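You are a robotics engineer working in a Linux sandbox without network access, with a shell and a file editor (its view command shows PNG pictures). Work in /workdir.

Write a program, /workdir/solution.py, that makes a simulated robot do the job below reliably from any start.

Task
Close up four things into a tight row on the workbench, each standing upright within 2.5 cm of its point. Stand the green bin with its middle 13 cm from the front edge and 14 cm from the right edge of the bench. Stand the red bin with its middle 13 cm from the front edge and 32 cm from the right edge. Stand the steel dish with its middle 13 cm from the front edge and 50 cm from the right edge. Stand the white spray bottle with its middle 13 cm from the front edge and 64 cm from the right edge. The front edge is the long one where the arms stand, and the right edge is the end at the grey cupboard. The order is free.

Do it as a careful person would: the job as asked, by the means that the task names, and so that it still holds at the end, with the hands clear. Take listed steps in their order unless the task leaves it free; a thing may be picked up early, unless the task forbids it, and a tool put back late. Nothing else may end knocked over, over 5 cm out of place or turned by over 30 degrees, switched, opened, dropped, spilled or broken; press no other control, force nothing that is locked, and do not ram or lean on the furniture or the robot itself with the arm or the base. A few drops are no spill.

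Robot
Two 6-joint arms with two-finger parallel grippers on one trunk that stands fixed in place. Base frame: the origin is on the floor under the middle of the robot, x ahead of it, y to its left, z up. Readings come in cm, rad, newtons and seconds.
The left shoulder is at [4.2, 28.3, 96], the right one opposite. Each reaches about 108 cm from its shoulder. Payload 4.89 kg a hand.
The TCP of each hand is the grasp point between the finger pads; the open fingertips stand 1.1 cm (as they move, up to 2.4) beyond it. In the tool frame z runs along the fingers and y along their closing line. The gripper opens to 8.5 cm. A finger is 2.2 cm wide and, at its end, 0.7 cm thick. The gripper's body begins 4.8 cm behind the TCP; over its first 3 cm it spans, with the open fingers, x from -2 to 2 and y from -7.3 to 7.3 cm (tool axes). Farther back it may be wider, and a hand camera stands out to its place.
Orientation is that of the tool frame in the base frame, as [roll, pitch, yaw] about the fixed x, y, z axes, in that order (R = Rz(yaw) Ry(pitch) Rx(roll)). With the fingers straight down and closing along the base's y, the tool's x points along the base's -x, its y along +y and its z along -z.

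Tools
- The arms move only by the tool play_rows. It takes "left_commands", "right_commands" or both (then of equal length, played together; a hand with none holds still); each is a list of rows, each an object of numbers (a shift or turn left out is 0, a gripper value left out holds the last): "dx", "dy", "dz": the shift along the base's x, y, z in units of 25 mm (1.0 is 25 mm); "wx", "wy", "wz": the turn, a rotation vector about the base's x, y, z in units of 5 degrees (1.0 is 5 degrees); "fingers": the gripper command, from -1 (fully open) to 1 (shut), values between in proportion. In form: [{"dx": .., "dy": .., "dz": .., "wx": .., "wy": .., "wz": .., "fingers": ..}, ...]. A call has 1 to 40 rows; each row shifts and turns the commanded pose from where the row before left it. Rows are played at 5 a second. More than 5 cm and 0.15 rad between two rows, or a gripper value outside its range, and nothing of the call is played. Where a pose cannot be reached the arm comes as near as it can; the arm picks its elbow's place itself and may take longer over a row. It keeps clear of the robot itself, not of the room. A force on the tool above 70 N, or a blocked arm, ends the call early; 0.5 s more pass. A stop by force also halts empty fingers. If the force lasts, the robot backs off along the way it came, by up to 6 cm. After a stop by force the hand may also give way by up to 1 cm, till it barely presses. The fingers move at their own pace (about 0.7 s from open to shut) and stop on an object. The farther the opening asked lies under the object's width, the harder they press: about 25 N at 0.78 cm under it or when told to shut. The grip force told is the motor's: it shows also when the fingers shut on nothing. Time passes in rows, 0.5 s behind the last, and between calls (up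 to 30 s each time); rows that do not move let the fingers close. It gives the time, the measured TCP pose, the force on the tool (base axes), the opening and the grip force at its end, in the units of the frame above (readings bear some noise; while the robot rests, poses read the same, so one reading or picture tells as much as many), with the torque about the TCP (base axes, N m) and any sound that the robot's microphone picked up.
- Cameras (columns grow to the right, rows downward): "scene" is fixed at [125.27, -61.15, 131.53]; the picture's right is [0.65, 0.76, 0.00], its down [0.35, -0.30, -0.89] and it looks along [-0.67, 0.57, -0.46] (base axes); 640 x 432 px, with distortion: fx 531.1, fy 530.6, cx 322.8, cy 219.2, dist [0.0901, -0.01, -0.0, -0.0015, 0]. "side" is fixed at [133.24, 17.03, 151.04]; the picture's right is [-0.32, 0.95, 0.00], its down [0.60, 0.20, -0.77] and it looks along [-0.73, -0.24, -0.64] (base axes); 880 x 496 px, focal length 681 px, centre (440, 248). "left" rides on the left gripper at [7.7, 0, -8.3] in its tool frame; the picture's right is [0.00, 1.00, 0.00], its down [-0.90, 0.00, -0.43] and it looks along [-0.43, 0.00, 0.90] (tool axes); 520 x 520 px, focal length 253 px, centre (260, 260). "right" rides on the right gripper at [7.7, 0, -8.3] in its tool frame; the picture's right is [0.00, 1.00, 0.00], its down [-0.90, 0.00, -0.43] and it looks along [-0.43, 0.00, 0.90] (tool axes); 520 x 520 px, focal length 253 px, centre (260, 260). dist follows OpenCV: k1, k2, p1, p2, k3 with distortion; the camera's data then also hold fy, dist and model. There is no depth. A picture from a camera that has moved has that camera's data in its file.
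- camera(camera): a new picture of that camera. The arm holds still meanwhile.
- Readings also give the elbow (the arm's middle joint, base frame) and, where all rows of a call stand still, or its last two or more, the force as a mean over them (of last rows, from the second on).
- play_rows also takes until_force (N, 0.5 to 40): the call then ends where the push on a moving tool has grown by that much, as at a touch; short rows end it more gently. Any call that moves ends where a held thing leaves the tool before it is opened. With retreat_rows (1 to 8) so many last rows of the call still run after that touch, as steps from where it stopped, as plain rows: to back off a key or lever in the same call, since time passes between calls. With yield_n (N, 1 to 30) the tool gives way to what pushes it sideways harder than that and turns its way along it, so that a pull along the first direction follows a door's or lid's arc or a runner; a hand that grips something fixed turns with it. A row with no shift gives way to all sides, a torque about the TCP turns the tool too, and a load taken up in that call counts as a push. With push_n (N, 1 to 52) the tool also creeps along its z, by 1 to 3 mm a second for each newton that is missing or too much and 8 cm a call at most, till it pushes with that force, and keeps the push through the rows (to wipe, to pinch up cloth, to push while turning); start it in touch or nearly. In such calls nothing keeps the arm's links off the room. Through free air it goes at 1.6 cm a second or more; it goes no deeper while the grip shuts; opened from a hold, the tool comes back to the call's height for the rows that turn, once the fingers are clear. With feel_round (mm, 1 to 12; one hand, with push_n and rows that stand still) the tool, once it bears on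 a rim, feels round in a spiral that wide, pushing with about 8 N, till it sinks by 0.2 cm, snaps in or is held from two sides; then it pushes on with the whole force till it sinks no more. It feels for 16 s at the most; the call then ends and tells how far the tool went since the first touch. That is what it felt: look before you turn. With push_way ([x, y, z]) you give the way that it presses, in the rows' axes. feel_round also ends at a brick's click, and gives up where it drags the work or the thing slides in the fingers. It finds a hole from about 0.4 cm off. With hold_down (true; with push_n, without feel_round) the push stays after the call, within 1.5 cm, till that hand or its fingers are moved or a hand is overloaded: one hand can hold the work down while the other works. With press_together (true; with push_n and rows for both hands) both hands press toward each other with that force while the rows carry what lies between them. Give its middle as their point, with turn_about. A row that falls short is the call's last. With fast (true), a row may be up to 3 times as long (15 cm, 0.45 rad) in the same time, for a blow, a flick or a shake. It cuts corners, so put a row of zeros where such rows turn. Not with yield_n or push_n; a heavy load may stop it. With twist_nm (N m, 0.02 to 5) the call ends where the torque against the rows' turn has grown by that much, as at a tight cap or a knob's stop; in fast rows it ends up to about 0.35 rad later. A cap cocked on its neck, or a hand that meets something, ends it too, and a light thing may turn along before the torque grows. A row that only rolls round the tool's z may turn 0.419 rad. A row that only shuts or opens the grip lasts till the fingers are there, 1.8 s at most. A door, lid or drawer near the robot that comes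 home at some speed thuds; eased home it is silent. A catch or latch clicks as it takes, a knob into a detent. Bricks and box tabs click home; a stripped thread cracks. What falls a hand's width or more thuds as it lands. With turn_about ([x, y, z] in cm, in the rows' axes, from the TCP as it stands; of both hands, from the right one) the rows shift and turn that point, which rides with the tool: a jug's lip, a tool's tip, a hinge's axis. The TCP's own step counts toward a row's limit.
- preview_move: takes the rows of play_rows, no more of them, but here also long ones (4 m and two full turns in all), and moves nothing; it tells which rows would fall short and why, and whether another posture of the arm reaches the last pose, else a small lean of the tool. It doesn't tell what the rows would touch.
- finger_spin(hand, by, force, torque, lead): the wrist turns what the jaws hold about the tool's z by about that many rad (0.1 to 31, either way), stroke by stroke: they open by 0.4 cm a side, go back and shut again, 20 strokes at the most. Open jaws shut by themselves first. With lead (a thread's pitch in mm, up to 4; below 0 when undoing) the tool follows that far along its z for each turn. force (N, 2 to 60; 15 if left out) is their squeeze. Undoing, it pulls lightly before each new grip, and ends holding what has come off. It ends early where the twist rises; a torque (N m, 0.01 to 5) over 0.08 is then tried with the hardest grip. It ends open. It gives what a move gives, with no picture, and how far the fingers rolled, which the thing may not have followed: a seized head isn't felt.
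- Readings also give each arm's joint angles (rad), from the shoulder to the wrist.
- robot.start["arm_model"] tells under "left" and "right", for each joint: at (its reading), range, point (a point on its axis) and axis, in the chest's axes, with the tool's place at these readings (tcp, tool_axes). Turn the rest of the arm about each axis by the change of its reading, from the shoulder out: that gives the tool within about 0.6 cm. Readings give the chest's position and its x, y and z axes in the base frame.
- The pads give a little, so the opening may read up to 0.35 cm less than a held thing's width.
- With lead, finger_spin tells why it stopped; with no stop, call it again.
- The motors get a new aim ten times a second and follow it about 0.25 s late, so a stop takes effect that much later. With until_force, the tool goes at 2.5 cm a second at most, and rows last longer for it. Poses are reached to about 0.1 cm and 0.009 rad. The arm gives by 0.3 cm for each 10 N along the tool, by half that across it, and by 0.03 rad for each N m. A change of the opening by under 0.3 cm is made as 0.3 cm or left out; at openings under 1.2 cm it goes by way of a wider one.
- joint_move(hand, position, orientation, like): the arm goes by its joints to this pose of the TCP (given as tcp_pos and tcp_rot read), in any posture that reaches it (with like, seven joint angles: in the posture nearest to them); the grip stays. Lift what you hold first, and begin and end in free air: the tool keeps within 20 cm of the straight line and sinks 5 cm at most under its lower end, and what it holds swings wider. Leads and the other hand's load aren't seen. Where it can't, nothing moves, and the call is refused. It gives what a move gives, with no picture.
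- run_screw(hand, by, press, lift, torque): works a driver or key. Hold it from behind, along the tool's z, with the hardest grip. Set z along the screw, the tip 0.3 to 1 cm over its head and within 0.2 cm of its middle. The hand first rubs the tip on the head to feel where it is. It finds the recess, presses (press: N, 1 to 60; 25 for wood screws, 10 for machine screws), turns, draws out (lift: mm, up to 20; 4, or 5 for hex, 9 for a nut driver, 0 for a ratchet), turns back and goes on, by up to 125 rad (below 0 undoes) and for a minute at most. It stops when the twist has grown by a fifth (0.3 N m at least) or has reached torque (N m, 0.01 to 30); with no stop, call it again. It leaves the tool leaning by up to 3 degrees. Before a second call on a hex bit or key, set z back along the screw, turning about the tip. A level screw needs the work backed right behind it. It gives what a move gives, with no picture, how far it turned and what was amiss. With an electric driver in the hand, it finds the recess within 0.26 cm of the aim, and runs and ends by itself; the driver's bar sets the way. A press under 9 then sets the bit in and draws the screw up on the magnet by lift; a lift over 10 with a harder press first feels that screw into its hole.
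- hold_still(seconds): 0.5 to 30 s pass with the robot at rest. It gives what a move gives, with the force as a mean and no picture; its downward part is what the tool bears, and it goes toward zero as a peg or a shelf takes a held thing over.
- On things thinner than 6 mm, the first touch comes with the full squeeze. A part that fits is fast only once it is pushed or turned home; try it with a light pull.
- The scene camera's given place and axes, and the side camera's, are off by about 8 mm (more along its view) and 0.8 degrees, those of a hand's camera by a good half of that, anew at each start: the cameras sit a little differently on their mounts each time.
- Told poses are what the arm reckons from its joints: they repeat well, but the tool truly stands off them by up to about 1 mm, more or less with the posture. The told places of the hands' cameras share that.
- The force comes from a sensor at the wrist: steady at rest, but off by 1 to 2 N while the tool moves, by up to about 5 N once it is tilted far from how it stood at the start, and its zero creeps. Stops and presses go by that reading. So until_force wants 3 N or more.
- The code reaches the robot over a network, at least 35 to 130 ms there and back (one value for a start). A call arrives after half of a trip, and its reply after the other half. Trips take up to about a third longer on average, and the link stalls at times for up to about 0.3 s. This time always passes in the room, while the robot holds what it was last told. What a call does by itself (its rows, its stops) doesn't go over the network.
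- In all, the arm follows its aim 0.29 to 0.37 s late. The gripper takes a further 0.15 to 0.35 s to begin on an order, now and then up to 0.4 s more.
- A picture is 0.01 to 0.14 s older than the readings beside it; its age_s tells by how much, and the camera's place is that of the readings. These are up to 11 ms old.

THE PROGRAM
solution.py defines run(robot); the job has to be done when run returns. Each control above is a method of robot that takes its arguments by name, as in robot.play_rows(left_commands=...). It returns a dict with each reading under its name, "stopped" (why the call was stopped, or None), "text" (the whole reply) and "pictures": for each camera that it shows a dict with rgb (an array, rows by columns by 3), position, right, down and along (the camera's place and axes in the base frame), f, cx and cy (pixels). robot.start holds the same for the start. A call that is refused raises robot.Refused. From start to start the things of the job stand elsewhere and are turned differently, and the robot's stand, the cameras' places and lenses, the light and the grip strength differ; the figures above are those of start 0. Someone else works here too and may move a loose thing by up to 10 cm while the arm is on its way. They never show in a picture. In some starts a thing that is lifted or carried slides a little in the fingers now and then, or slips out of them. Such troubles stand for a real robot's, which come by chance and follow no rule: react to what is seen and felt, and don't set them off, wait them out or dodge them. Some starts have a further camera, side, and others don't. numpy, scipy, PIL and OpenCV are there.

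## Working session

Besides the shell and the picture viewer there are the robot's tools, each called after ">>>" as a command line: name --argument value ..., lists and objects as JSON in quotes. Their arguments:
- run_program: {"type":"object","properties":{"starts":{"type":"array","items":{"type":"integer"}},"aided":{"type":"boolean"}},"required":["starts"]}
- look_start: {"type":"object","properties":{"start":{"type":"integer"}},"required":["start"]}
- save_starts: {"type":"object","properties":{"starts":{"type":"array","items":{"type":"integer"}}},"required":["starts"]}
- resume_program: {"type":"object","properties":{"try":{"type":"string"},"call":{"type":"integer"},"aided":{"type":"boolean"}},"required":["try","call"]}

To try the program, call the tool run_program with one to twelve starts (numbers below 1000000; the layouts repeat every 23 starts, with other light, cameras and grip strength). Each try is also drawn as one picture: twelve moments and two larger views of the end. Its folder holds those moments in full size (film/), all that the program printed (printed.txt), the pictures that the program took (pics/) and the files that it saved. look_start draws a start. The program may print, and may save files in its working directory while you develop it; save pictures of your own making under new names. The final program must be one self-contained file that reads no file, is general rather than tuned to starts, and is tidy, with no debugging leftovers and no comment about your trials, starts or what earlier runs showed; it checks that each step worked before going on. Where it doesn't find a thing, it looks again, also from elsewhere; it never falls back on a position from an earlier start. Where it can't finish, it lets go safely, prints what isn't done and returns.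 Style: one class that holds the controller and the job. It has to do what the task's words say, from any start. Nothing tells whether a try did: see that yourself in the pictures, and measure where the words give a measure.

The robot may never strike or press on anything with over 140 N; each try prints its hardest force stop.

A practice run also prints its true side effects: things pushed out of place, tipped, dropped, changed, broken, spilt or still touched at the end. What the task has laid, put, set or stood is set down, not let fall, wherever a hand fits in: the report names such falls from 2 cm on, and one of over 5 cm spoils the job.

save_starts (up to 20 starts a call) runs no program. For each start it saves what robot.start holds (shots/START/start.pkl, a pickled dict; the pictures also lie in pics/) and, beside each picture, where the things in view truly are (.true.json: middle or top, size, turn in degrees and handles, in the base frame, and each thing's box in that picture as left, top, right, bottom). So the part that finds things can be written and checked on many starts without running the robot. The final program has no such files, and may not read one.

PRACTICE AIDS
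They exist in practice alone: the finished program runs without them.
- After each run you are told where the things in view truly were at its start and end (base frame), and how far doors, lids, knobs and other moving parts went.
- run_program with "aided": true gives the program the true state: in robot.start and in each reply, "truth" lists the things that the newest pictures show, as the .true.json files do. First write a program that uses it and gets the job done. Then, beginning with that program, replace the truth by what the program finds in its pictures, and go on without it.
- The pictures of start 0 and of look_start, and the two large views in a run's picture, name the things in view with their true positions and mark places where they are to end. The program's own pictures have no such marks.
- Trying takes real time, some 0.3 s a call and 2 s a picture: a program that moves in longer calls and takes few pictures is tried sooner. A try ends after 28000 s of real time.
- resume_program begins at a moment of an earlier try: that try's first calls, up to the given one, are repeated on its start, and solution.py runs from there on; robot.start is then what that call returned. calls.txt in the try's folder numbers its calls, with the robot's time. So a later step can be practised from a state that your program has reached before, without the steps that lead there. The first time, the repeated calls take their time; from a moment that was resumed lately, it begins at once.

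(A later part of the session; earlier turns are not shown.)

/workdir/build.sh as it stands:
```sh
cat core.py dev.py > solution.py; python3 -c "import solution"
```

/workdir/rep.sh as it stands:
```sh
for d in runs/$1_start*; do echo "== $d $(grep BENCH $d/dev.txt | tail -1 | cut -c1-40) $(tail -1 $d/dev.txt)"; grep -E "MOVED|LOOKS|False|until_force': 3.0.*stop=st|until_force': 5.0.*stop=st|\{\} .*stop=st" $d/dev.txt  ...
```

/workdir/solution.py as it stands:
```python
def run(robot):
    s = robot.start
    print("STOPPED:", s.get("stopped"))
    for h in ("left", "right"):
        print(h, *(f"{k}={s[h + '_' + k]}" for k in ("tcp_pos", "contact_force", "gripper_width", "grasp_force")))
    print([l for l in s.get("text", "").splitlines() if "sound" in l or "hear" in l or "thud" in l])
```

>>> resume_program --try "022_start67" --call 69

```text
start 67: the program ran to its end; ended at 129 s after 0 calls; force stops 0; side effects: lead bin is still touched; picture: runs/024_start67/film.png
truly, at the start (base frame, cm): green parts bin middle [64.4, -28.1, 84.2], turned -90.0 degrees; workbench middle [90.8, 89.2, 39.0], turned -90.0 degrees; red parts bin middle [63.5, -6.5, 84.2], turned -90.0 degrees; steel parts dish middle [68.8, 27.5, 80.1], turned -82.0 degrees; cleaner spray middle [73.0, 48.9, 91.5], turned 0.0 degrees; cleaner spray trigger middle [69.3, 48.9, 100.5], turned to -0.0 degrees (shut 0.0, open 20.0); thermostat middle [83.5, 9.1, 78.9], turned 2.0 degrees; lead wire middle [82.9, 32.4, 78.2]; thermostat middle [87.3, 12.4, 78.9], turned 7.0 degrees; lead wire middle [85.9, 35.7, 78.2]; lead wire middle [89.5, 31.7, 78.2]; thermostat middle [90.9, 8.4, 78.9], turned 1.0 degrees; sleeve middle [87.3, -1.1, 78.5], turned 14.0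 degrees; thermostat middle [94.3, 13.6, 78.9], turned 9.0 degrees
truly, at the end (base frame, cm): green parts bin middle [68.0, -42.3, 85.3], turned -90.0 degrees; workbench middle [90.8, 89.2, 39.0], turned -90.0 degrees; red parts bin middle [63.5, -6.5, 84.2], turned -90.0 degrees; steel parts dish middle [68.8, 27.5, 80.1], turned -82.0 degrees; cleaner spray middle [73.0, 48.9, 91.5], turned 0.0 degrees; test key middle [88.0, -33.5, 83.5], slid to -0.0 (shut 0.0, open 0.4); cleaner spray trigger middle [69.3, 48.9, 100.5], turned to -0.0 degrees (shut 0.0, open 20.0); probe arm middle [96.3, -27.5, 91.1], turned to 100.0 degrees (shut -3.0, open 100.0); sleeve middle [91.2, -7.1, 78.5], turned 178.0 degrees; sleeve middle [91.4, -6.3, 78.7], turned -54.0 degrees; sleeve middle [89.7, -3.2, 79.9], turned -73.0 degrees; sleeve middle [88.7, -1.7, 78.8], turned -167.0 degrees; sleeve middle [87.3, -1.1, 78.5], turned 14.0 degrees; sleeve middle [94.3, -5.1, 78.5], turned 176.0 degrees; sleeve middle [91.8, -2.3, 79.1], turned 23.0 degrees; sleeve middle [92.3, -2.4, 78.6], turned -179.0 degrees
truly, parts that move: cleaner spray trigger turns from 0 (shut) to 20 (open) degrees: -0 at the start, -0 to -0 on the way, -0 at the end; test key slides from 0 (shut) to 4 (open) mm: -0 at the start, -0 to -0 on the way, -0 at the end; probe arm turns from -3 (shut) to 100 (open) degrees: 100 at the start, 100 to 100 on the way, 100 at the end; counting scale tare button slides from 0 (shut) to 2 (open) mm: -0 at the start, -0 to -0 on the way, -0 at the end
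STOPPED: None
left tcp_pos=[48.1, 48.02, 116.05] contact_force=[0.1, -0.2, -0.2] gripper_width=8.51 grasp_force=0.0
right tcp_pos=[67.96, -34.91, 90.08] contact_force=[-0.5, 0.3, -3.2] gripper_width=0.29 grasp_force=25.9
[]
```

>>> resume_program --try "022_start67" --call 168

```text
start 67: the program ran to its end; ended at 363 s after 0 calls; force stops 0; side effects: spray is still touched; picture: runs/025_start67/film.png
truly, at the start (base frame, cm): green parts bin middle [64.4, -28.1, 84.2], turned -90.0 degrees; workbench middle [90.8, 89.2, 39.0], turned -90.0 degrees; red parts bin middle [63.5, -6.5, 84.2], turned -90.0 degrees; steel parts dish middle [68.8, 27.5, 80.1], turned -82.0 degrees; cleaner spray middle [73.0, 48.9, 91.5], turned 0.0 degrees; cleaner spray trigger middle [69.3, 48.9, 100.5], turned to -0.0 degrees (shut 0.0, open 20.0); thermostat middle [83.5, 9.1, 78.9], turned 2.0 degrees; lead wire middle [82.9, 32.4, 78.2]; thermostat middle [87.3, 12.4, 78.9], turned 7.0 degrees; lead wire middle [85.9, 35.7, 78.2]; lead wire middle [89.5, 31.7, 78.2]; thermostat middle [90.9, 8.4, 78.9], turned 1.0 degrees; sleeve middle [87.3, -1.1, 78.5], turned 14.0 degrees; thermostat middle [94.3, 13.6, 78.9], turned 9.0 degrees
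truly, at the end (base frame, cm): green parts bin middle [72.1, -43.0, 84.3], turned -90.0 degrees; workbench middle [90.8, 89.2, 39.0], turned -90.0 degrees; red parts bin middle [68.1, -25.1, 84.3], turned -90.0 degrees; steel parts dish middle [67.7, -6.1, 80.1], turned -80.0 degrees; cleaner spray middle [67.6, 7.6, 92.9], turned -1.0 degrees; cleaner spray trigger middle [63.9, 7.8, 101.9], turned to -0.0 degrees (shut 0.0, open 20.0); thermostat middle [83.5, 9.1, 78.9], turned 2.0 degrees; thermostat middle [87.3, 12.4, 78.9], turned 7.0 degrees; sleeve middle [87.3, -1.1, 78.5], turned 14.0 degrees; thermostat middle [90.9, 8.4, 78.9], turned 1.0 degrees; sleeve middle [88.7, -1.7, 78.8], turned -167.0 degrees; sleeve middle [89.7, -3.2, 79.9], turned -73.0 degrees; sleeve middle [89.7, 1.0, 78.2], turned -28.0 degrees; sleeve middle [90.4, -0.7, 78.2], turned 159.0 degrees; sleeve middle [91.8, -2.3, 79.1], turned 23.0 degrees; sleeve middle [92.3, -2.4, 78.6], turned -179.0 degrees
truly, parts that move: cleaner spray trigger turns from 0 (shut) to 20 (open) degrees: -0 at the start, -0 to -0 on the way, -0 at the end; test key slides from 0 (shut) to 4 (open) mm: -0 at the start, -0 to -0 on the way, -0 at the end; probe arm turns from -3 (shut) to 100 (open) degrees: 100 at the start, 100 to 100 on the way, 100 at the end; counting scale tare button slides from 0 (shut) to 2 (open) mm: -0 at the start, -0 to -0 on the way, -0 at the end
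STOPPED: None
left tcp_pos=[67.62, 7.77, 104.74] contact_force=[0.0, -0.2, -7.3] gripper_width=2.39 grasp_force=30.0
right tcp_pos=[51.78, -48.91, 113.91] contact_force=[-0.3, 1.1, 0.8] gripper_width=8.47 grasp_force=0.1
[]
```

>>> resume_program --try "022_start67" --call 193

```text
start 67: the program ran to its end; ended at 406 s after 0 calls; force stops 0; side effects: spray is still touched; picture: runs/026_start67/film.png
truly, at the start (base frame, cm): green parts bin middle [64.4, -28.1, 84.2], turned -90.0 degrees; workbench middle [90.8, 89.2, 39.0], turned -90.0 degrees; red parts bin middle [63.5, -6.5, 84.2], turned -90.0 degrees; steel parts dish middle [68.8, 27.5, 80.1], turned -82.0 degrees; cleaner spray middle [73.0, 48.9, 91.5], turned 0.0 degrees; cleaner spray trigger middle [69.3, 48.9, 100.5], turned to -0.0 degrees (shut 0.0, open 20.0); thermostat middle [83.5, 9.1, 78.9], turned 2.0 degrees; lead wire middle [82.9, 32.4, 78.2]; thermostat middle [87.3, 12.4, 78.9], turned 7.0 degrees; lead wire middle [85.9, 35.7, 78.2]; lead wire middle [89.5, 31.7, 78.2]; thermostat middle [90.9, 8.4, 78.9], turned 1.0 degrees; sleeve middle [87.3, -1.1, 78.5], turned 14.0 degrees; thermostat middle [94.3, 13.6, 78.9], turned 9.0 degrees
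truly, at the end (base frame, cm): green parts bin middle [72.1, -43.0, 84.3], turned -90.0 degrees; workbench middle [90.8, 89.2, 39.0], turned -90.0 degrees; red parts bin middle [68.1, -25.1, 84.3], turned -90.0 degrees; steel parts dish middle [67.6, -6.6, 80.1], turned -80.0 degrees; cleaner spray middle [67.5, 3.5, 92.1], turned 0.0 degrees; cleaner spray trigger middle [63.8, 3.3, 101.1], turned to -0.0 degrees (shut 0.0, open 20.0); thermostat middle [83.5, 9.1, 78.9], turned 2.0 degrees; sleeve middle [87.3, -1.1, 78.5], turned 14.0 degrees; thermostat middle [87.3, 12.4, 78.9], turned 7.0 degrees; sleeve middle [88.7, -1.7, 78.8], turned -167.0 degrees; sleeve middle [89.7, -3.2, 79.9], turned -73.0 degrees; sleeve middle [89.7, 1.0, 78.2], turned -28.0 degrees; thermostat middle [90.9, 8.4, 78.9], turned 1.0 degrees; sleeve middle [90.4, -0.7, 78.2], turned 159.0 degrees; sleeve middle [91.8, -2.3, 79.1], turned 23.0 degrees; sleeve middle [92.3, -2.4, 78.6], turned -179.0 degrees
truly, parts that move: cleaner spray trigger turns from 0 (shut) to 20 (open) degrees: -0 at the start, -0 to -0 on the way, -0 at the end; test key slides from 0 (shut) to 4 (open) mm: -0 at the start, -0 to -0 on the way, -0 at the end; probe arm turns from -3 (shut) to 100 (open) degrees: 100 at the start, 100 to 100 on the way, 100 at the end
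STOPPED: stopped in row 8 (left hand): the force on the tool changed by as much as was asked; the commanded pose now lies on the row's line, as far along as the tool got
left tcp_pos=[67.63, 3.3, 104.14] contact_force=[-0.3, -0.4, -7.6] gripper_width=2.39 grasp_force=30.0
right tcp_pos=[51.79, -48.82, 113.92] contact_force=[-0.5, 0.8, 0.9] gripper_width=8.47 grasp_force=0.1
[]
```

>>> resume_program --try "022_start59" --call 38

```text
start 59: the program ran to its end; ended at 66 s after 0 calls; force stops 0; side effects: none; picture: runs/027_start59/film.png
truly, at the start (base frame, cm): green parts bin middle [63.3, -36.3, 84.2], turned -90.0 degrees; workbench middle [90.8, 84.2, 39.0], turned -90.0 degrees; red parts bin middle [65.9, -16.7, 84.2], turned -90.0 degrees; steel parts dish middle [70.7, 19.9, 80.1], turned 89.0 degrees; cleaner spray middle [62.5, 35.9, 91.5], turned 0.0 degrees; cleaner spray trigger middle [58.8, 35.9, 100.5], turned to -0.0 degrees (shut 0.0, open 20.0); test key middle [88.0, -38.5, 83.5], slid to -0.0 (shut 0.0, open 0.4); tester power switch middle [87.0, -43.0, 83.8], slid to 0.0 (shut 0.0, open 1.8); probe arm middle [96.3, -32.5, 91.1], turned to 100.0 degrees (shut -3.0, open 100.0); thermostat middle [83.5, 4.1, 78.9], turned 2.0 degrees
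truly, at the end (base frame, cm): green parts bin middle [70.5, -41.9, 84.3], turned -90.0 degrees; workbench middle [90.8, 84.2, 39.0], turned -90.0 degrees; red parts bin middle [65.9, -16.7, 84.2], turned -90.0 degrees; steel parts dish middle [70.7, 19.9, 80.1], turned 89.0 degrees; cleaner spray middle [62.5, 35.9, 91.5], turned 0.0 degrees; cleaner spray trigger middle [58.8, 35.9, 100.5], turned to -0.0 degrees (shut 0.0, open 20.0); tester power switch middle [87.0, -43.0, 83.8], slid to 0.0 (shut 0.0, open 1.8); test key middle [88.0, -38.5, 83.5], slid to -0.0 (shut 0.0, open 0.4); probe arm middle [96.3, -32.5, 91.1], turned to 100.0 degrees (shut -3.0, open 100.0); marker pen middle [88.0, -55.0, 78.9], turned 0.0 degrees
truly, parts that move: cleaner spray trigger turns from 0 (shut) to 20 (open) degrees: -0 at the start, -0 to -0 on the way, -0 at the end; test key slides from 0 (shut) to 4 (open) mm: -0 at the start, -0 to -0 on the way, -0 at the end; tester power switch slides from 0 (shut) to 18 (open) mm: 0 at the start, 0 to 0 on the way, 0 at the end; probe arm turns from -3 (shut) to 100 (open) degrees: 100 at the start, 100 to 100 on the way, 100 at the end
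STOPPED: None
left tcp_pos=[47.95, 47.93, 116.03] contact_force=[0.6, 0.3, -0.9] gripper_width=8.51 grasp_force=0.1
right tcp_pos=[63.29, -43.9, 112.02] contact_force=[0.1, 0.6, -0.5] gripper_width=4.52 grasp_force=0.0
[]
```

>>> resume_program --try "022_start59" --call 112

```text
start 59: the program ran to its end; ended at 233 s after 0 calls; force stops 0; side effects: dish is still touched; picture: runs/028_start59/film.png
truly, at the start (base frame, cm): green parts bin middle [63.3, -36.3, 84.2], turned -90.0 degrees; workbench middle [90.8, 84.2, 39.0], turned -90.0 degrees; red parts bin middle [65.9, -16.7, 84.2], turned -90.0 degrees; steel parts dish middle [70.7, 19.9, 80.1], turned 89.0 degrees; cleaner spray middle [62.5, 35.9, 91.5], turned 0.0 degrees; cleaner spray trigger middle [58.8, 35.9, 100.5], turned to -0.0 degrees (shut 0.0, open 20.0); test key middle [88.0, -38.5, 83.5], slid to -0.0 (shut 0.0, open 0.4); tester power switch middle [87.0, -43.0, 83.8], slid to 0.0 (shut 0.0, open 1.8); probe arm middle [96.3, -32.5, 91.1], turned to 100.0 degrees (shut -3.0, open 100.0); thermostat middle [83.5, 4.1, 78.9], turned 2.0 degrees
truly, at the end (base frame, cm): green parts bin middle [68.2, -47.2, 84.3], turned -90.0 degrees; workbench middle [90.8, 84.2, 39.0], turned -90.0 degrees; red parts bin middle [68.3, -29.2, 84.3], turned -90.0 degrees; steel parts dish middle [68.1, -10.8, 81.4], turned 64.0 degrees; cleaner spray middle [62.5, 35.9, 91.5], turned 0.0 degrees; cleaner spray trigger middle [58.8, 35.9, 100.5], turned to -0.0 degrees (shut 0.0, open 20.0); sleeve middle [87.3, -6.1, 78.5], turned 14.0 degrees; thermostat middle [83.5, 4.1, 78.9], turned 2.0 degrees; sleeve middle [88.7, -6.7, 78.8], turned -167.0 degrees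; sleeve middle [89.7, -8.2, 79.9], turned -73.0 degrees; sleeve middle [89.7, -4.0, 78.2], turned -28.0 degrees; sleeve middle [90.4, -5.7, 78.2], turned 159.0 degrees; sleeve middle [91.2, -12.1, 78.5], turned 178.0 degrees; sleeve middle [91.4, -11.3, 78.7], turned -54.0 degrees; sleeve middle [91.8, -7.3, 79.1], turned 23.0 degrees; sleeve middle [92.3, -7.4, 78.6], turned -179.0 degrees
truly, parts that move: cleaner spray trigger turns from 0 (shut) to 20 (open) degrees: -0 at the start, -0 to -0 on the way, -0 at the end; test key slides from 0 (shut) to 4 (open) mm: -0 at the start, -0 to -0 on the way, -0 at the end; tester power switch slides from 0 (shut) to 18 (open) mm: 0 at the start, 0 to 0 on the way, 0 at the end; probe arm turns from -3 (shut) to 100 (open) degrees: 100 at the start, 100 to 100 on the way, 100 at the end; counting scale tare button slides from 0 (shut) to 2 (open) mm: -0 at the start, -0 to -0 on the way, -0 at the end; top third small parts cabinet drawer slides from 0 (shut) to 125 (open) mm: 0 at the start, 0 to 0 on the way, 0 at the end
STOPPED: None
left tcp_pos=[47.99, 47.96, 115.96] contact_force=[0.9, 1.7, -0.2] gripper_width=8.51 grasp_force=0.1
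right tcp_pos=[60.78, -11.1, 83.81] contact_force=[0.9, 0.7, -2.6] gripper_width=0.33 grasp_force=20.0
[]
```

>>> resume_program --try "022_start59" --call 161

```text
start 59: the program ran to its end; ended at 347 s after 0 calls; force stops 0; side effects: spray is still touched; picture: runs/029_start59/film.png
truly, at the start (base frame, cm): green parts bin middle [63.3, -36.3, 84.2], turned -90.0 degrees; workbench middle [90.8, 84.2, 39.0], turned -90.0 degrees; red parts bin middle [65.9, -16.7, 84.2], turned -90.0 degrees; steel parts dish middle [70.7, 19.9, 80.1], turned 89.0 degrees; cleaner spray middle [62.5, 35.9, 91.5], turned 0.0 degrees; cleaner spray trigger middle [58.8, 35.9, 100.5], turned to -0.0 degrees (shut 0.0, open 20.0); test key middle [88.0, -38.5, 83.5], slid to -0.0 (shut 0.0, open 0.4); tester power switch middle [87.0, -43.0, 83.8], slid to 0.0 (shut 0.0, open 1.8); probe arm middle [96.3, -32.5, 91.1], turned to 100.0 degrees (shut -3.0, open 100.0); thermostat middle [83.5, 4.1, 78.9], turned 2.0 degrees
truly, at the end (base frame, cm): green parts bin middle [68.2, -47.2, 84.3], turned -90.0 degrees; workbench middle [90.8, 84.2, 39.0], turned -90.0 degrees; red parts bin middle [68.5, -31.6, 84.3], turned -87.0 degrees; steel parts dish middle [63.8, -16.3, 80.1], turned 47.0 degrees; cleaner spray middle [68.0, 2.9, 92.8], turned 0.0 degrees; cleaner spray trigger middle [64.2, 2.8, 101.8], turned to -0.0 degrees (shut 0.0, open 20.0); thermostat middle [83.5, 4.1, 78.9], turned 2.0 degrees; thermostat middle [87.3, 7.4, 78.9], turned 7.0 degrees; sleeve middle [87.3, -6.1, 78.5], turned 14.0 degrees; thermostat middle [90.9, 3.4, 78.9], turned 1.0 degrees; sleeve middle [88.7, -6.7, 78.8], turned -167.0 degrees;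 sleeve middle [89.7, -8.2, 79.9], turned -73.0 degrees; sleeve middle [89.7, -4.0, 78.2], turned -28.0 degrees; sleeve middle [90.4, -5.7, 78.2], turned 159.0 degrees; sleeve middle [91.8, -7.3, 79.1], turned 23.0 degrees; sleeve middle [92.3, -7.4, 78.6], turned -179.0 degrees
truly, parts that move: cleaner spray trigger turns from 0 (shut) to 20 (open) degrees: -0 at the start, -0 to -0 on the way, -0 at the end; test key slides from 0 (shut) to 4 (open) mm: -0 at the start, -0 to -0 on the way, -0 at the end; tester power switch slides from 0 (shut) to 18 (open) mm: 0 at the start, 0 to 0 on the way, 0 at the end; probe arm turns from -3 (shut) to 100 (open) degrees: 100 at the start, 100 to 100 on the way, 100 at the end; counting scale tare button slides from 0 (shut) to 2 (open) mm: -0 at the start, -0 to -0 on the way, -0 at the end
STOPPED: None
left tcp_pos=[68.05, 2.87, 104.8] contact_force=[0.4, 1.0, -8.9] gripper_width=2.41 grasp_force=24.1
right tcp_pos=[44.72, -52.43, 115.84] contact_force=[0.6, -0.2, -0.3] gripper_width=8.48 grasp_force=0.0
[]
```

>>> resume_program --try "022_start60" --call 88

```text
start 60: the program ran to its end; ended at 191 s after 0 calls; force stops 0; side effects: none; picture: runs/030_start60/film.png
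truly, at the start (base frame, cm): green parts bin middle [80.9, -39.4, 84.2], turned -90.0 degrees; workbench middle [100.8, 84.3, 39.0], turned -90.0 degrees; red parts bin middle [78.8, -13.8, 84.2], turned -90.0 degrees; steel parts dish middle [77.4, 12.3, 80.1], turned 174.0 degrees; cleaner spray middle [72.9, 32.4, 91.5], turned 0.0 degrees; cleaner spray trigger middle [69.3, 32.4, 100.5], turned to -0.0 degrees (shut 0.0, open 20.0)
truly, at the end (base frame, cm): green parts bin middle [78.0, -47.1, 84.3], turned -90.0 degrees; workbench middle [100.8, 84.3, 39.0], turned -90.0 degrees; red parts bin middle [77.7, -29.1, 84.3], turned -91.0 degrees; steel parts dish middle [77.1, 4.0, 80.1], turned 174.0 degrees; cleaner spray middle [72.9, 32.4, 91.5], turned 0.0 degrees; cleaner spray trigger middle [69.3, 32.4, 100.5], turned to -0.0 degrees (shut 0.0, open 20.0); thermostat middle [93.5, 4.1, 78.9], turned 2.0 degrees; lead wire middle [92.9, 27.5, 78.2]
truly, parts that move: cleaner spray trigger turns from 0 (shut) to 20 (open) degrees: -0 at the start, -0 to -0 on the way, -0 at the end; tester power switch slides from 0 (shut) to 18 (open) mm: 0 at the start, 0 to 0 on the way, 0 at the end; test key slides from 0 (shut) to 4 (open) mm: -0 at the start, -0 to -0 on the way, -0 at the end; probe arm turns from -3 (shut) to 100 (open) degrees: 100 at the start, 100 to 100 on the way, 100 at the end
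STOPPED: None
left tcp_pos=[48.0, 47.94, 115.98] contact_force=[0.1, 0.1, 0.4] gripper_width=8.51 grasp_force=0.0
right tcp_pos=[66.52, 14.45, 112.08] contact_force=[0.1, -0.6, -0.8] gripper_width=4.48 grasp_force=0.2
[]
```

>>> resume_program --try "022_start65" --call 63

```text
start 65: the program ran to its end; ended at 124 s after 0 calls; force stops 0; side effects: none; picture: runs/031_start65/film.png
truly, at the start (base frame, cm): green parts bin middle [70.6, -39.5, 84.2], turned -90.0 degrees; workbench middle [95.8, 84.2, 39.0], turned -90.0 degrees; red parts bin middle [68.7, -8.0, 84.2], turned -90.0 degrees; steel parts dish middle [76.5, 16.2, 80.1], turned -3.0 degrees; cleaner spray middle [69.1, 37.3, 91.5], turned 0.0 degrees; cleaner spray trigger middle [65.4, 37.3, 100.5], turned to -0.0 degrees (shut 0.0, open 20.0); tester power switch middle [92.0, -43.0, 83.8], slid to 0.0 (shut 0.0, open 1.8); test key middle [93.0, -38.5, 83.5], slid to -0.0 (shut 0.0, open 0.4); probe arm middle [101.3, -32.5, 91.1], turned to 100.0 degrees (shut -3.0, open 100.0)
truly, at the end (base frame, cm): green parts bin middle [73.1, -47.6, 84.3], turned -90.0 degrees; workbench middle [95.8, 84.2, 39.0], turned -90.0 degrees; red parts bin middle [74.9, -7.3, 84.3], turned -90.0 degrees; steel parts dish middle [76.5, 16.2, 80.1], turned -3.0 degrees; cleaner spray middle [69.1, 37.3, 91.5], turned 0.0 degrees; cleaner spray trigger middle [65.4, 37.3, 100.5], turned to -0.0 degrees (shut 0.0, open 20.0); thermostat middle [88.5, 4.1, 78.9], turned 2.0 degrees; sleeve middle [92.3, -6.1, 78.5], turned 14.0 degrees; thermostat middle [92.3, 7.4, 78.9], turned 7.0 degrees; sleeve middle [94.7, -8.2, 79.9], turned -73.0 degrees; sleeve middle [93.7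, -6.7, 78.8], turned -167.0 degrees; sleeve middle [94.7, -4.0, 78.2], turned -28.0 degrees; thermostat middle [95.9, 3.4, 78.9], turned 1.0 degrees; sleeve middle [95.4, -5.7, 78.2], turned 159.0 degrees; sleeve middle [96.8, -7.3, 79.1], turned 23.0 degrees; sleeve middle [97.3, -7.4, 78.6], turned -179.0 degrees
truly, parts that move: cleaner spray trigger turns from 0 (shut) to 20 (open) degrees: -0 at the start, -0 to -0 on the way, -0 at the end; tester power switch slides from 0 (shut) to 18 (open) mm: 0 at the start, 0 to 0 on the way, 0 at the end; test key slides from 0 (shut) to 4 (open) mm: -0 at the start, -0 to -0 on the way, -0 at the end; probe arm turns from -3 (shut) to 100 (open) degrees: 100 at the start, 100 to 100 on the way, 100 at the end
STOPPED: None
left tcp_pos=[48.08, 48.0, 116.06] contact_force=[0.3, -0.7, 0.0] gripper_width=8.53 grasp_force=0.1
right tcp_pos=[68.96, -0.82, 111.93] contact_force=[-0.4, 0.2, -0.3] gripper_width=4.46 grasp_force=0.0
[]
```

>>> resume_program --try "022_start66" --call 65

```text
start 66: the program ran to its end; ended at 125 s after 0 calls; force stops 0; side effects: none; picture: runs/032_start66/film.png
truly, at the start (base frame, cm): green parts bin middle [72.8, -37.0, 84.2], turned -90.0 degrees; workbench middle [90.8, 89.3, 39.0], turned -90.0 degrees; red parts bin middle [66.6, -10.9, 84.2], turned -90.0 degrees; steel parts dish middle [63.0, 28.3, 80.1], turned -1.0 degrees; cleaner spray middle [72.0, 41.5, 91.5], turned 0.0 degrees; cleaner spray trigger middle [68.4, 41.5, 100.5], turned to -0.0 degrees (shut 0.0, open 20.0); thermostat middle [83.5, 9.1, 78.9], turned 2.0 degrees; test key middle [88.0, -33.5, 83.5], slid to -0.0 (shut 0.0, open 0.4)
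truly, at the end (base frame, cm): green parts bin middle [68.1, -42.0, 84.3], turned -90.0 degrees; workbench middle [90.8, 89.3, 39.0], turned -90.0 degrees; red parts bin middle [67.1, -5.8, 84.3], turned -89.0 degrees; steel parts dish middle [63.0, 28.3, 80.1], turned -1.0 degrees; cleaner spray middle [72.0, 41.5, 91.5], turned 0.0 degrees; cleaner spray trigger middle [68.4, 41.5, 100.5], turned to -0.0 degrees (shut 0.0, open 20.0); thermostat middle [83.5, 9.1, 78.9], turned 2.0 degrees; sleeve middle [87.3, -1.1, 78.5], turned 14.0 degrees; sleeve middle [89.7, -3.1, 79.9], turned -73.0 degrees; sleeve middle [88.7, -1.7, 78.8], turned -167.0 degrees; sleeve middle [89.7, 1.1, 78.2], turned -28.0 degrees; sleeve middle [90.4, -0.7, 78.2], turned 159.0 degrees; sleeve middle [91.8, -2.2, 79.1], turned 23.0 degrees; sleeve middle [91.2, -7.1, 78.5], turned 178.0 degrees; sleeve middle [91.4, -6.3, 78.7], turned -53.0 degrees; thermostat middle [87.3, 12.4, 78.9], turned 7.0 degrees
truly, parts that move: cleaner spray trigger turns from 0 (shut) to 20 (open) degrees: -0 at the start, -0 to -0 on the way, -0 at the end; test key slides from 0 (shut) to 4 (open) mm: -0 at the start, -0 to -0 on the way, -0 at the end; counting scale tare button slides from 0 (shut) to 2 (open) mm: -0 at the start, -0 to -0 on the way, -0 at the end; tester power switch slides from 0 (shut) to 18 (open) mm: 0 at the start, 0 to 0 on the way, 0 at the end; probe arm turns from -3 (shut) to 100 (open) degrees: 100 at the start, 100 to 100 on the way, 100 at the end; top third small parts cabinet drawer slides from 0 (shut) to 125 (open) mm: 0 at the start, 0 to 0 on the way, 0 at the end; top second small parts cabinet drawer slides from 0 (shut) to 125 (open) mm: 0 at the start, 0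 to 0 on the way, 0 at the end; top right small parts cabinet drawer slides from 0 (shut) to 125 (open) mm: 0 at the start, 0 to 0 on the way, 0 at the end
STOPPED: None
left tcp_pos=[47.99, 47.91, 115.97] contact_force=[-0.2, 0.7, 0.6] gripper_width=8.52 grasp_force=0.1
right tcp_pos=[66.81, -3.42, 112.03] contact_force=[-0.2, -0.4, 0.5] gripper_width=4.49 grasp_force=0.1
[]
```

```bash
cd /workdir && cp core.py solution.py && for p in "67 44" "67 69" "67 168" "67 193" "59 38" "59 112" "59 161"; do set -- $p; echo "start $1 original: $(grep -E "^$2 " runs/022_start$1/calls.txt)"; done; cat dev.py; ls runs/022_start67/pics | grep png | tr '\n' ' '
```

```text
start 67 original: 44 78.9 s play_rows
start 67 original: 69 127.1 s play_rows
start 67 original: 168 347.8 s play_rows
start 67 original: 193 391.3 s play_rows
start 59 original: 38 65.8 s play_rows
start 59 original: 112 220.1 s play_rows
start 59 original: 161 333.7 s play_rows


# ---- development wrapper
import pickle, time as _t
_out=open('dev.txt','w') if __name__!='solution' or True else None
def dprint(*a): print(*a, file=_out, flush=True)
class Dev(RowJob):
    def __init__(s, robot):
        s.log = []; s.sure = set(); s.truth = {}
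        super().__init__(robot)
    def play(s, hand, rows, **g):
        ok = super().play(hand, rows, **g)
        st = s.state
        if not ok or g or 'fingers' in (rows[0] if rows else {}) or s.in_hand:
            dprint(f"  t={st['time']} {hand} rows={len(rows)} {g} pos={st[hand+'_tcp_pos']} F={st[hand+'_contact_force']} T={st[hand+'_ft_torque']} w={st[hand+'_gripper_width']} g={st[hand+'_grasp_force']} stop={st['stopped']}", [(k, v) for k, v in st.items() if 'sound' in k or 'hear' in k])
        return ok
    def load(s, hand):
        f = super().load(hand); dprint('  load', f, s.state[hand+'_ft_torque']); return f
    def snap(s, hand):
        r = s.robot.camera(camera=hand)
        s.truth = {t['name']: t for t in r.get('truth') or []}
        s.log.append(dict(hand=hand, pic=r['pictures'][hand], truth=s.truth, state={k: v for k, v in s.state.items() if k not in ('pictures', 'truth')},
                          bench=s.bench.copy(), mount=dict(s.mount_error), spots=dict(s.spots)))
        v = s.view_of(hand, r['pictures'][hand]); v.k = len(s.log)-1
        return v
    def take_stock(s, view):
        f, h = set(s.fresh), dict(s.hints); super().take_stock(view)
        dprint(f"  stock {view.k}: fresh+ {[n[:5] for n in s.fresh-f]} hints", {n[:5]: np.round(v,1).tolist() for n, v in s.hints.items() if h.get(n) is not v})
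    def confirm(s, name, guess, hand):
        if guess is None: return False
        k = len(s.log); ok = super().confirm(name, guess, hand); n = len(s.log)-k
        dprint(f"view {len(s.log)-1} {s.log[-1]['hand']} t={s.state['time']} confirm {name} {ok} {'LOOKS='+str(n) if n > 1 else ''}", np.round(s.spots[name],1) if ok else np.round(guess,1), 'MOVED '+str(np.round(guess,1)) if ok and name in s.sure and apart(guess, s.spots[name]) > 1.5 else '')
        if ok: s.sure.add(name)
        return ok
    def measure_height(s, views):
        dprint('EDGES', [s.right_edge(v) for v in views]); super().measure_height(views)
    def find(s, view, name, expected=None):
        s.found = super().find(view, name, expected); return s.found
    def still_there(s, name, plan):
        ok = super().still_there(name, plan)
        dprint(f"view {len(s.log)-1} check {name}: {ok}", s.found[0] is not None and np.round(s.found[0]-plan.spot, 1), getattr(s, 'dbg', '') if name[0] == 's' else '')
        return ok
    def reach_for(s, name, plan):
        e = Rotation.from_matrix(plan.held[0][:3,:3] @ FINGERS_DOWN[:3,:3].T).as_euler('xyz', degrees=True)
        dprint(f"PLAN {name} {plan.hand} score={plan.score:.1f} open={plan.grip.opening} at {np.round(plan.held[0][:3,3],1)} rpy {np.round(e)} -> {np.round(plan.held[-1][:3,3],1)} end {np.round(plan.end,1)}")
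        return super().reach_for(name, plan)
    def carry(s, name, plan):
        ok = super().carry(name, plan); dprint('CARRY', name, ok); return ok
    def find_bench(s):
        v = super().find_bench(); dprint('BENCH', np.round(s.bench[:3,3],2), round(s.bench_yaw(),2), {h: np.round(e,2).tolist() for h, e in s.mount_error.items()}); return v

def run(robot):
    job = Dev(robot)
    try:
        job.run()
    finally:
        for e in job.log:
            e['pic'] = dict(e['pic']); e['pic']['rgb'] = cv2.imencode('.png', e['pic']['rgb'])[1]
        pickle.dump(dict(log=job.log, start={k: v for k, v in robot.start.items() if k != 'pictures'}), open('log.pkl', 'wb'))
        dprint('cpu', _t.process_time())
000_left.png 000_right.png 000_scene.png 000_side.png 002_left.png 004_right.png 005_left.png 006_right.png 010_right.png 012_right.png 015_right.png 017_right.png 019_right.png 023_left.png 027_right.png 030_right.png 034_left.png 036_left.png 040_right.png 046_right.png 048_right.png 062_right.png 065_right.png 069_left.png 072_right.png 078_right.png 080_right.png 094_right.png 096_right.png 100_left.png 104_right.png 109_right.png 111_right.png 124_right.png 126_right.png 130_left.png 133_right.png 138_right.png 141_right.png 153_right.png 157_left.png 159_left.png 161_left.png 166_left.png 168_left.png 180_left.png 184_right.png 187_left.png 189_left.png 194_left.png 196_left.png 208_left.png 211_right.png 213_right.png 217_left.png 221_left.png 223_left.png 235_left.png 238_right.png 241_left.png 246_left.png 248_left.png 260_left.png 263_right.png 
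```

```bash
cd /workdir && sh build.sh && wc -l solution.py
```

```text
1000 solution.py
```

>>> run_program --starts '[59,67]'

```text
start 59: the program ran to its end; ended at 309 s after 145 calls; force stops 0; side effects: none; picture: runs/033_start59/film.png
truly, at the start (base frame, cm): green parts bin middle [63.3, -36.3, 84.2], turned -90.0 degrees; workbench middle [90.8, 84.2, 39.0], turned -90.0 degrees; red parts bin middle [65.9, -16.7, 84.2], turned -90.0 degrees; steel parts dish middle [70.7, 19.9, 80.1], turned 89.0 degrees; cleaner spray middle [62.5, 35.9, 91.5], turned 0.0 degrees; cleaner spray trigger middle [58.8, 35.9, 100.5], turned to -0.0 degrees (shut 0.0, open 20.0); test key middle [88.0, -38.5, 83.5], slid to -0.0 (shut 0.0, open 0.4); tester power switch middle [87.0, -43.0, 83.8], slid to 0.0 (shut 0.0, open 1.8); probe arm middle [96.3, -32.5, 91.1], turned to 100.0 degrees (shut -3.0, open 100.0); thermostat middle [83.5, 4.1, 78.9], turned 2.0 degrees
truly, at the end (base frame, cm): green parts bin middle [68.3, -47.2, 84.3], turned -90.0 degrees; workbench middle [90.8, 84.2, 39.0], turned -90.0 degrees; red parts bin middle [68.4, -29.2, 84.3], turned -90.0 degrees; steel parts dish middle [68.1, -11.0, 80.1], turned 62.0 degrees; cleaner spray middle [68.0, 2.7, 91.5], turned 0.0 degrees
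truly, parts that move: cleaner spray trigger turns from 0 (shut) to 20 (open) degrees: -0 at the start, -0 to -0 on the way, -0 at the end; test key slides from 0 (shut) to 4 (open) mm: -0 at the start, -0 to -0 on the way, -0 at the end; tester power switch slides from 0 (shut) to 18 (open) mm: 0 at the start, 0 to 0 on the way, 0 at the end; probe arm turns from -3 (shut) to 100 (open) degrees: 100 at the start, 100 to 100 on the way, 100 at the end; counting scale tare button slides from 0 (shut) to 2 (open) mm: -0 at the start, -0 to -0 on the way, -0 at the end
done: the green bin stands 0.2 cm from its point
done: the red bin stands 0.1 cm from its point
done: the steel dish stands 0.3 cm from its point
done: the spray bottle stands 0.1 cm from its point

start 67: the program ran to its end; ended at 454 s after 222 calls; force stops 0; side effects: none; picture: runs/033_start67/film.png
truly, at the start (base frame, cm): green parts bin middle [64.4, -28.1, 84.2], turned -90.0 degrees; workbench middle [90.8, 89.2, 39.0], turned -90.0 degrees; red parts bin middle [63.5, -6.5, 84.2], turned -90.0 degrees; steel parts dish middle [68.8, 27.5, 80.1], turned -82.0 degrees; cleaner spray middle [73.0, 48.9, 91.5], turned 0.0 degrees; cleaner spray trigger middle [69.3, 48.9, 100.5], turned to -0.0 degrees (shut 0.0, open 20.0); thermostat middle [83.5, 9.1, 78.9], turned 2.0 degrees; lead wire middle [82.9, 32.4, 78.2]; thermostat middle [87.3, 12.4, 78.9], turned 7.0 degrees; lead wire middle [85.9, 35.7, 78.2]; lead wire middle [89.5, 31.7, 78.2]; thermostat middle [90.9, 8.4, 78.9], turned 1.0 degrees; sleeve middle [87.3, -1.1, 78.5], turned 14.0 degrees; thermostat middle [94.3, 13.6, 78.9], turned 9.0 degrees
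truly, at the end (base frame, cm): green parts bin middle [68.1, -42.2, 84.3], turned -90.0 degrees; workbench middle [90.8, 89.2, 39.0], turned -90.0 degrees; red parts bin middle [68.1, -24.3, 84.3], turned -90.0 degrees; steel parts dish middle [67.8, -6.1, 80.1], turned -79.0 degrees; cleaner spray middle [67.8, 7.7, 91.5], turned 0.0 degrees; counting scale tare button middle [61.4, 67.5, 79.9], slid to -0.0 (shut 0.0, open 0.2)
truly, parts that move: cleaner spray trigger turns from 0 (shut) to 20 (open) degrees: -0 at the start, -0 to -0 on the way, -0 at the end; counting scale tare button slides from 0 (shut) to 2 (open) mm: -0 at the start, -0 to -0 on the way, -0 at the end; tester power switch slides from 0 (shut) to 18 (open) mm: 0 at the start, 0 to 0 on the way, 0 at the end; test key slides from 0 (shut) to 4 (open) mm: -0 at the start, -0 to -0 on the way, -0 at the end; probe arm turns from -3 (shut) to 100 (open) degrees: 100 at the start, 100 to 100 on the way, 100 at the end
done: the green bin stands 0.1 cm from its point
done: the red bin stands 0.4 cm from its point
done: the steel dish stands 0.2 cm from its point
done: the spray bottle stands 0.1 cm from its point
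```

```bash
cd /workdir && cp core.py solution.py && sh rep.sh 033 20; grep -E "PLAN|CARRY|load|until_force': 3.0" runs/033_start67/dev.txt | cut -c1-230
```

```text
== runs/033_start59 BENCH [ 54.96 -61.2   78.  ] -0.04 {'lef cpu 21.900717204
view 15 check green bin: False [ 1.7 -5.6  0.8] 
view 17 right t=72.2 confirm green bin True LOOKS=2 [ 65.4 -43.    1. ] MOVED [ 63.  -36.3   0.2]
== runs/033_start67 BENCH [ 54.71 -56.17  78.  ] 0.02 {'left cpu 31.283663586
view 15 check green bin: False [ 5.2 -5.4 -0.7] 
view 17 right t=72.8 confirm green bin True LOOKS=2 [ 69.  -33.5   0.1] MOVED [ 64.  -28.2   0. ]
  t=168.2 right rows=21 {'until_force': 3.0} pos=[63.35, -5.52, 90.2] F=[-0.2, -0.6, 0.2] T=[0.02, -0.05, 0.02] w=0.72 g=0.9 stop=stopped in row 9 (right hand): the force on the tool changed
CARRY red bin False
  t=335.1 left rows=37 {'until_force': 3.0} pos=[72.35, 49.02, 105.14] F=[-0.4, -0.3, 1.6] T=[0.01, 0.28, -0.01] w=2.39 g=29.5 stop=stopped in row 6 (left hand): the force on the tool change
CARRY spray bottle False
CARRY spray bottle False
PLAN green bin right score=3.8 open=4.5 at [ 64.3 -35.5  88.7] rpy [2. 0. 0.] -> [ 68.  -49.5  88.7] end [ 67.7 -42.2   0. ]
PLAN green bin right score=3.8 open=4.5 at [ 69.5 -26.   88.7] rpy [-2.  0.  1.] -> [ 68.  -34.9  88.7] end [ 67.7 -42.2   0. ]
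  load -0.6 [-0.06, -0.01, 0.01]
  load 3.4 [0.1, -0.01, -0.05]
  t=115.7 right rows=14 {'until_force': 3.0} pos=[68.08, -34.9, 90.13] F=[0.5, 0.6, -3.2] T=[0.15, 0.09, -0.01] w=0.29 g=25.8 stop=None []
CARRY green bin True
PLAN red bin right score=3.7 open=4.5 at [63.3  0.7 88.7] rpy [-2.  0.  0.] -> [ 68.  -16.9  88.7] end [ 67.7 -24.2   0. ]
  load -0.5 [-0.1, -0.01, 0.01]
  load 3.5 [0.12, -0.01, -0.02]
  t=168.2 right rows=21 {'until_force': 3.0} pos=[63.35, -5.52, 90.2] F=[-0.2, -0.6, 0.2] T=[0.02, -0.05, 0.02] w=0.72 g=0.9 stop=stopped in row 9 (right hand): the force on the tool changed by as much as was asked; the commanded 
CARRY red bin False
PLAN red bin left score=3.6 open=4.5 at [63.3 -5.4 88.7] rpy [-2.  0.  0.] -> [ 68.  -16.9  88.7] end [ 67.7 -24.2   0. ]
  load -1.0 [0.04, -0.02, 0.0]
  load 3.2 [0.21, 0.0, -0.02]
  t=220.8 left rows=18 {'until_force': 3.0} pos=[67.9, -16.87, 90.04] F=[-0.3, 0.2, -3.2] T=[0.21, -0.01, -0.01] w=0.29 g=25.7 stop=None []
CARRY red bin True
PLAN steel dish left score=3.5 open=4.5 at [62.4 31.5 82.4] rpy [-20.   0.  60.] -> [61.4 -2.5 82.4] end [67.7 -6.2 60. ]
  load -0.7 [0.1, 0.03, 0.06]
  load 3.0 [0.13, 0.16, 0.02]
  t=289.9 left rows=30 {'until_force': 3.0} pos=[61.39, -2.42, 83.75] F=[0.1, 0.1, -2.7] T=[0.12, 0.24, 0.01] w=0.51 g=28.6 stop=None []
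CARRY steel dish True
PLAN spray bottle left score=3.8 open=7.0 at [ 73.   49.1 103.4] rpy [0. 0. 1.] -> [ 67.7   7.8 103.4] end [67.7  7.8  0. ]
  load -0.5 [-0.01, -0.05, -0.01]
  load 2.4 [0.01, -0.06, -0.01]
  t=335.1 left rows=37 {'until_force': 3.0} pos=[72.35, 49.02, 105.14] F=[-0.4, -0.3, 1.6] T=[0.01, 0.28, -0.01] w=2.39 g=29.5 stop=stopped in row 6 (left hand): the force on the tool changed by as much as was asked; the commanded
CARRY spray bottle False
PLAN spray bottle left score=3.6 open=7.0 at [ 72.5  49.1 103.4] rpy [0. 0. 1.] -> [ 67.7   7.8 103.4] end [67.7  7.8  0. ]
  load -0.2 [-0.02, 0.05, 0.0]
  load 0.1 [0.01, -0.07, -0.01]
CARRY spray bottle False
PLAN spray bottle left score=3.5 open=7.0 at [ 72.4  49.3 103.4] rpy [-0. -8.  2.] -> [ 67.7   7.8 103.4] end [67.7  7.8  0. ]
  load -0.2 [0.1, 0.04, 0.01]
  load 8.2 [0.09, 0.07, 0.0]
  t=434.9 left rows=36 {'until_force': 3.0} pos=[67.72, 7.76, 104.81] F=[0.7, -0.1, -7.9] T=[0.01, 0.14, 0.0] w=2.39 g=29.8 stop=None []
CARRY spray bottle True
```

```bash
cd /workdir && cmp solution.py runs/022_start59/solution.py && echo "solution.py is the final tidy program"
```

```text
solution.py is the final tidy program
```

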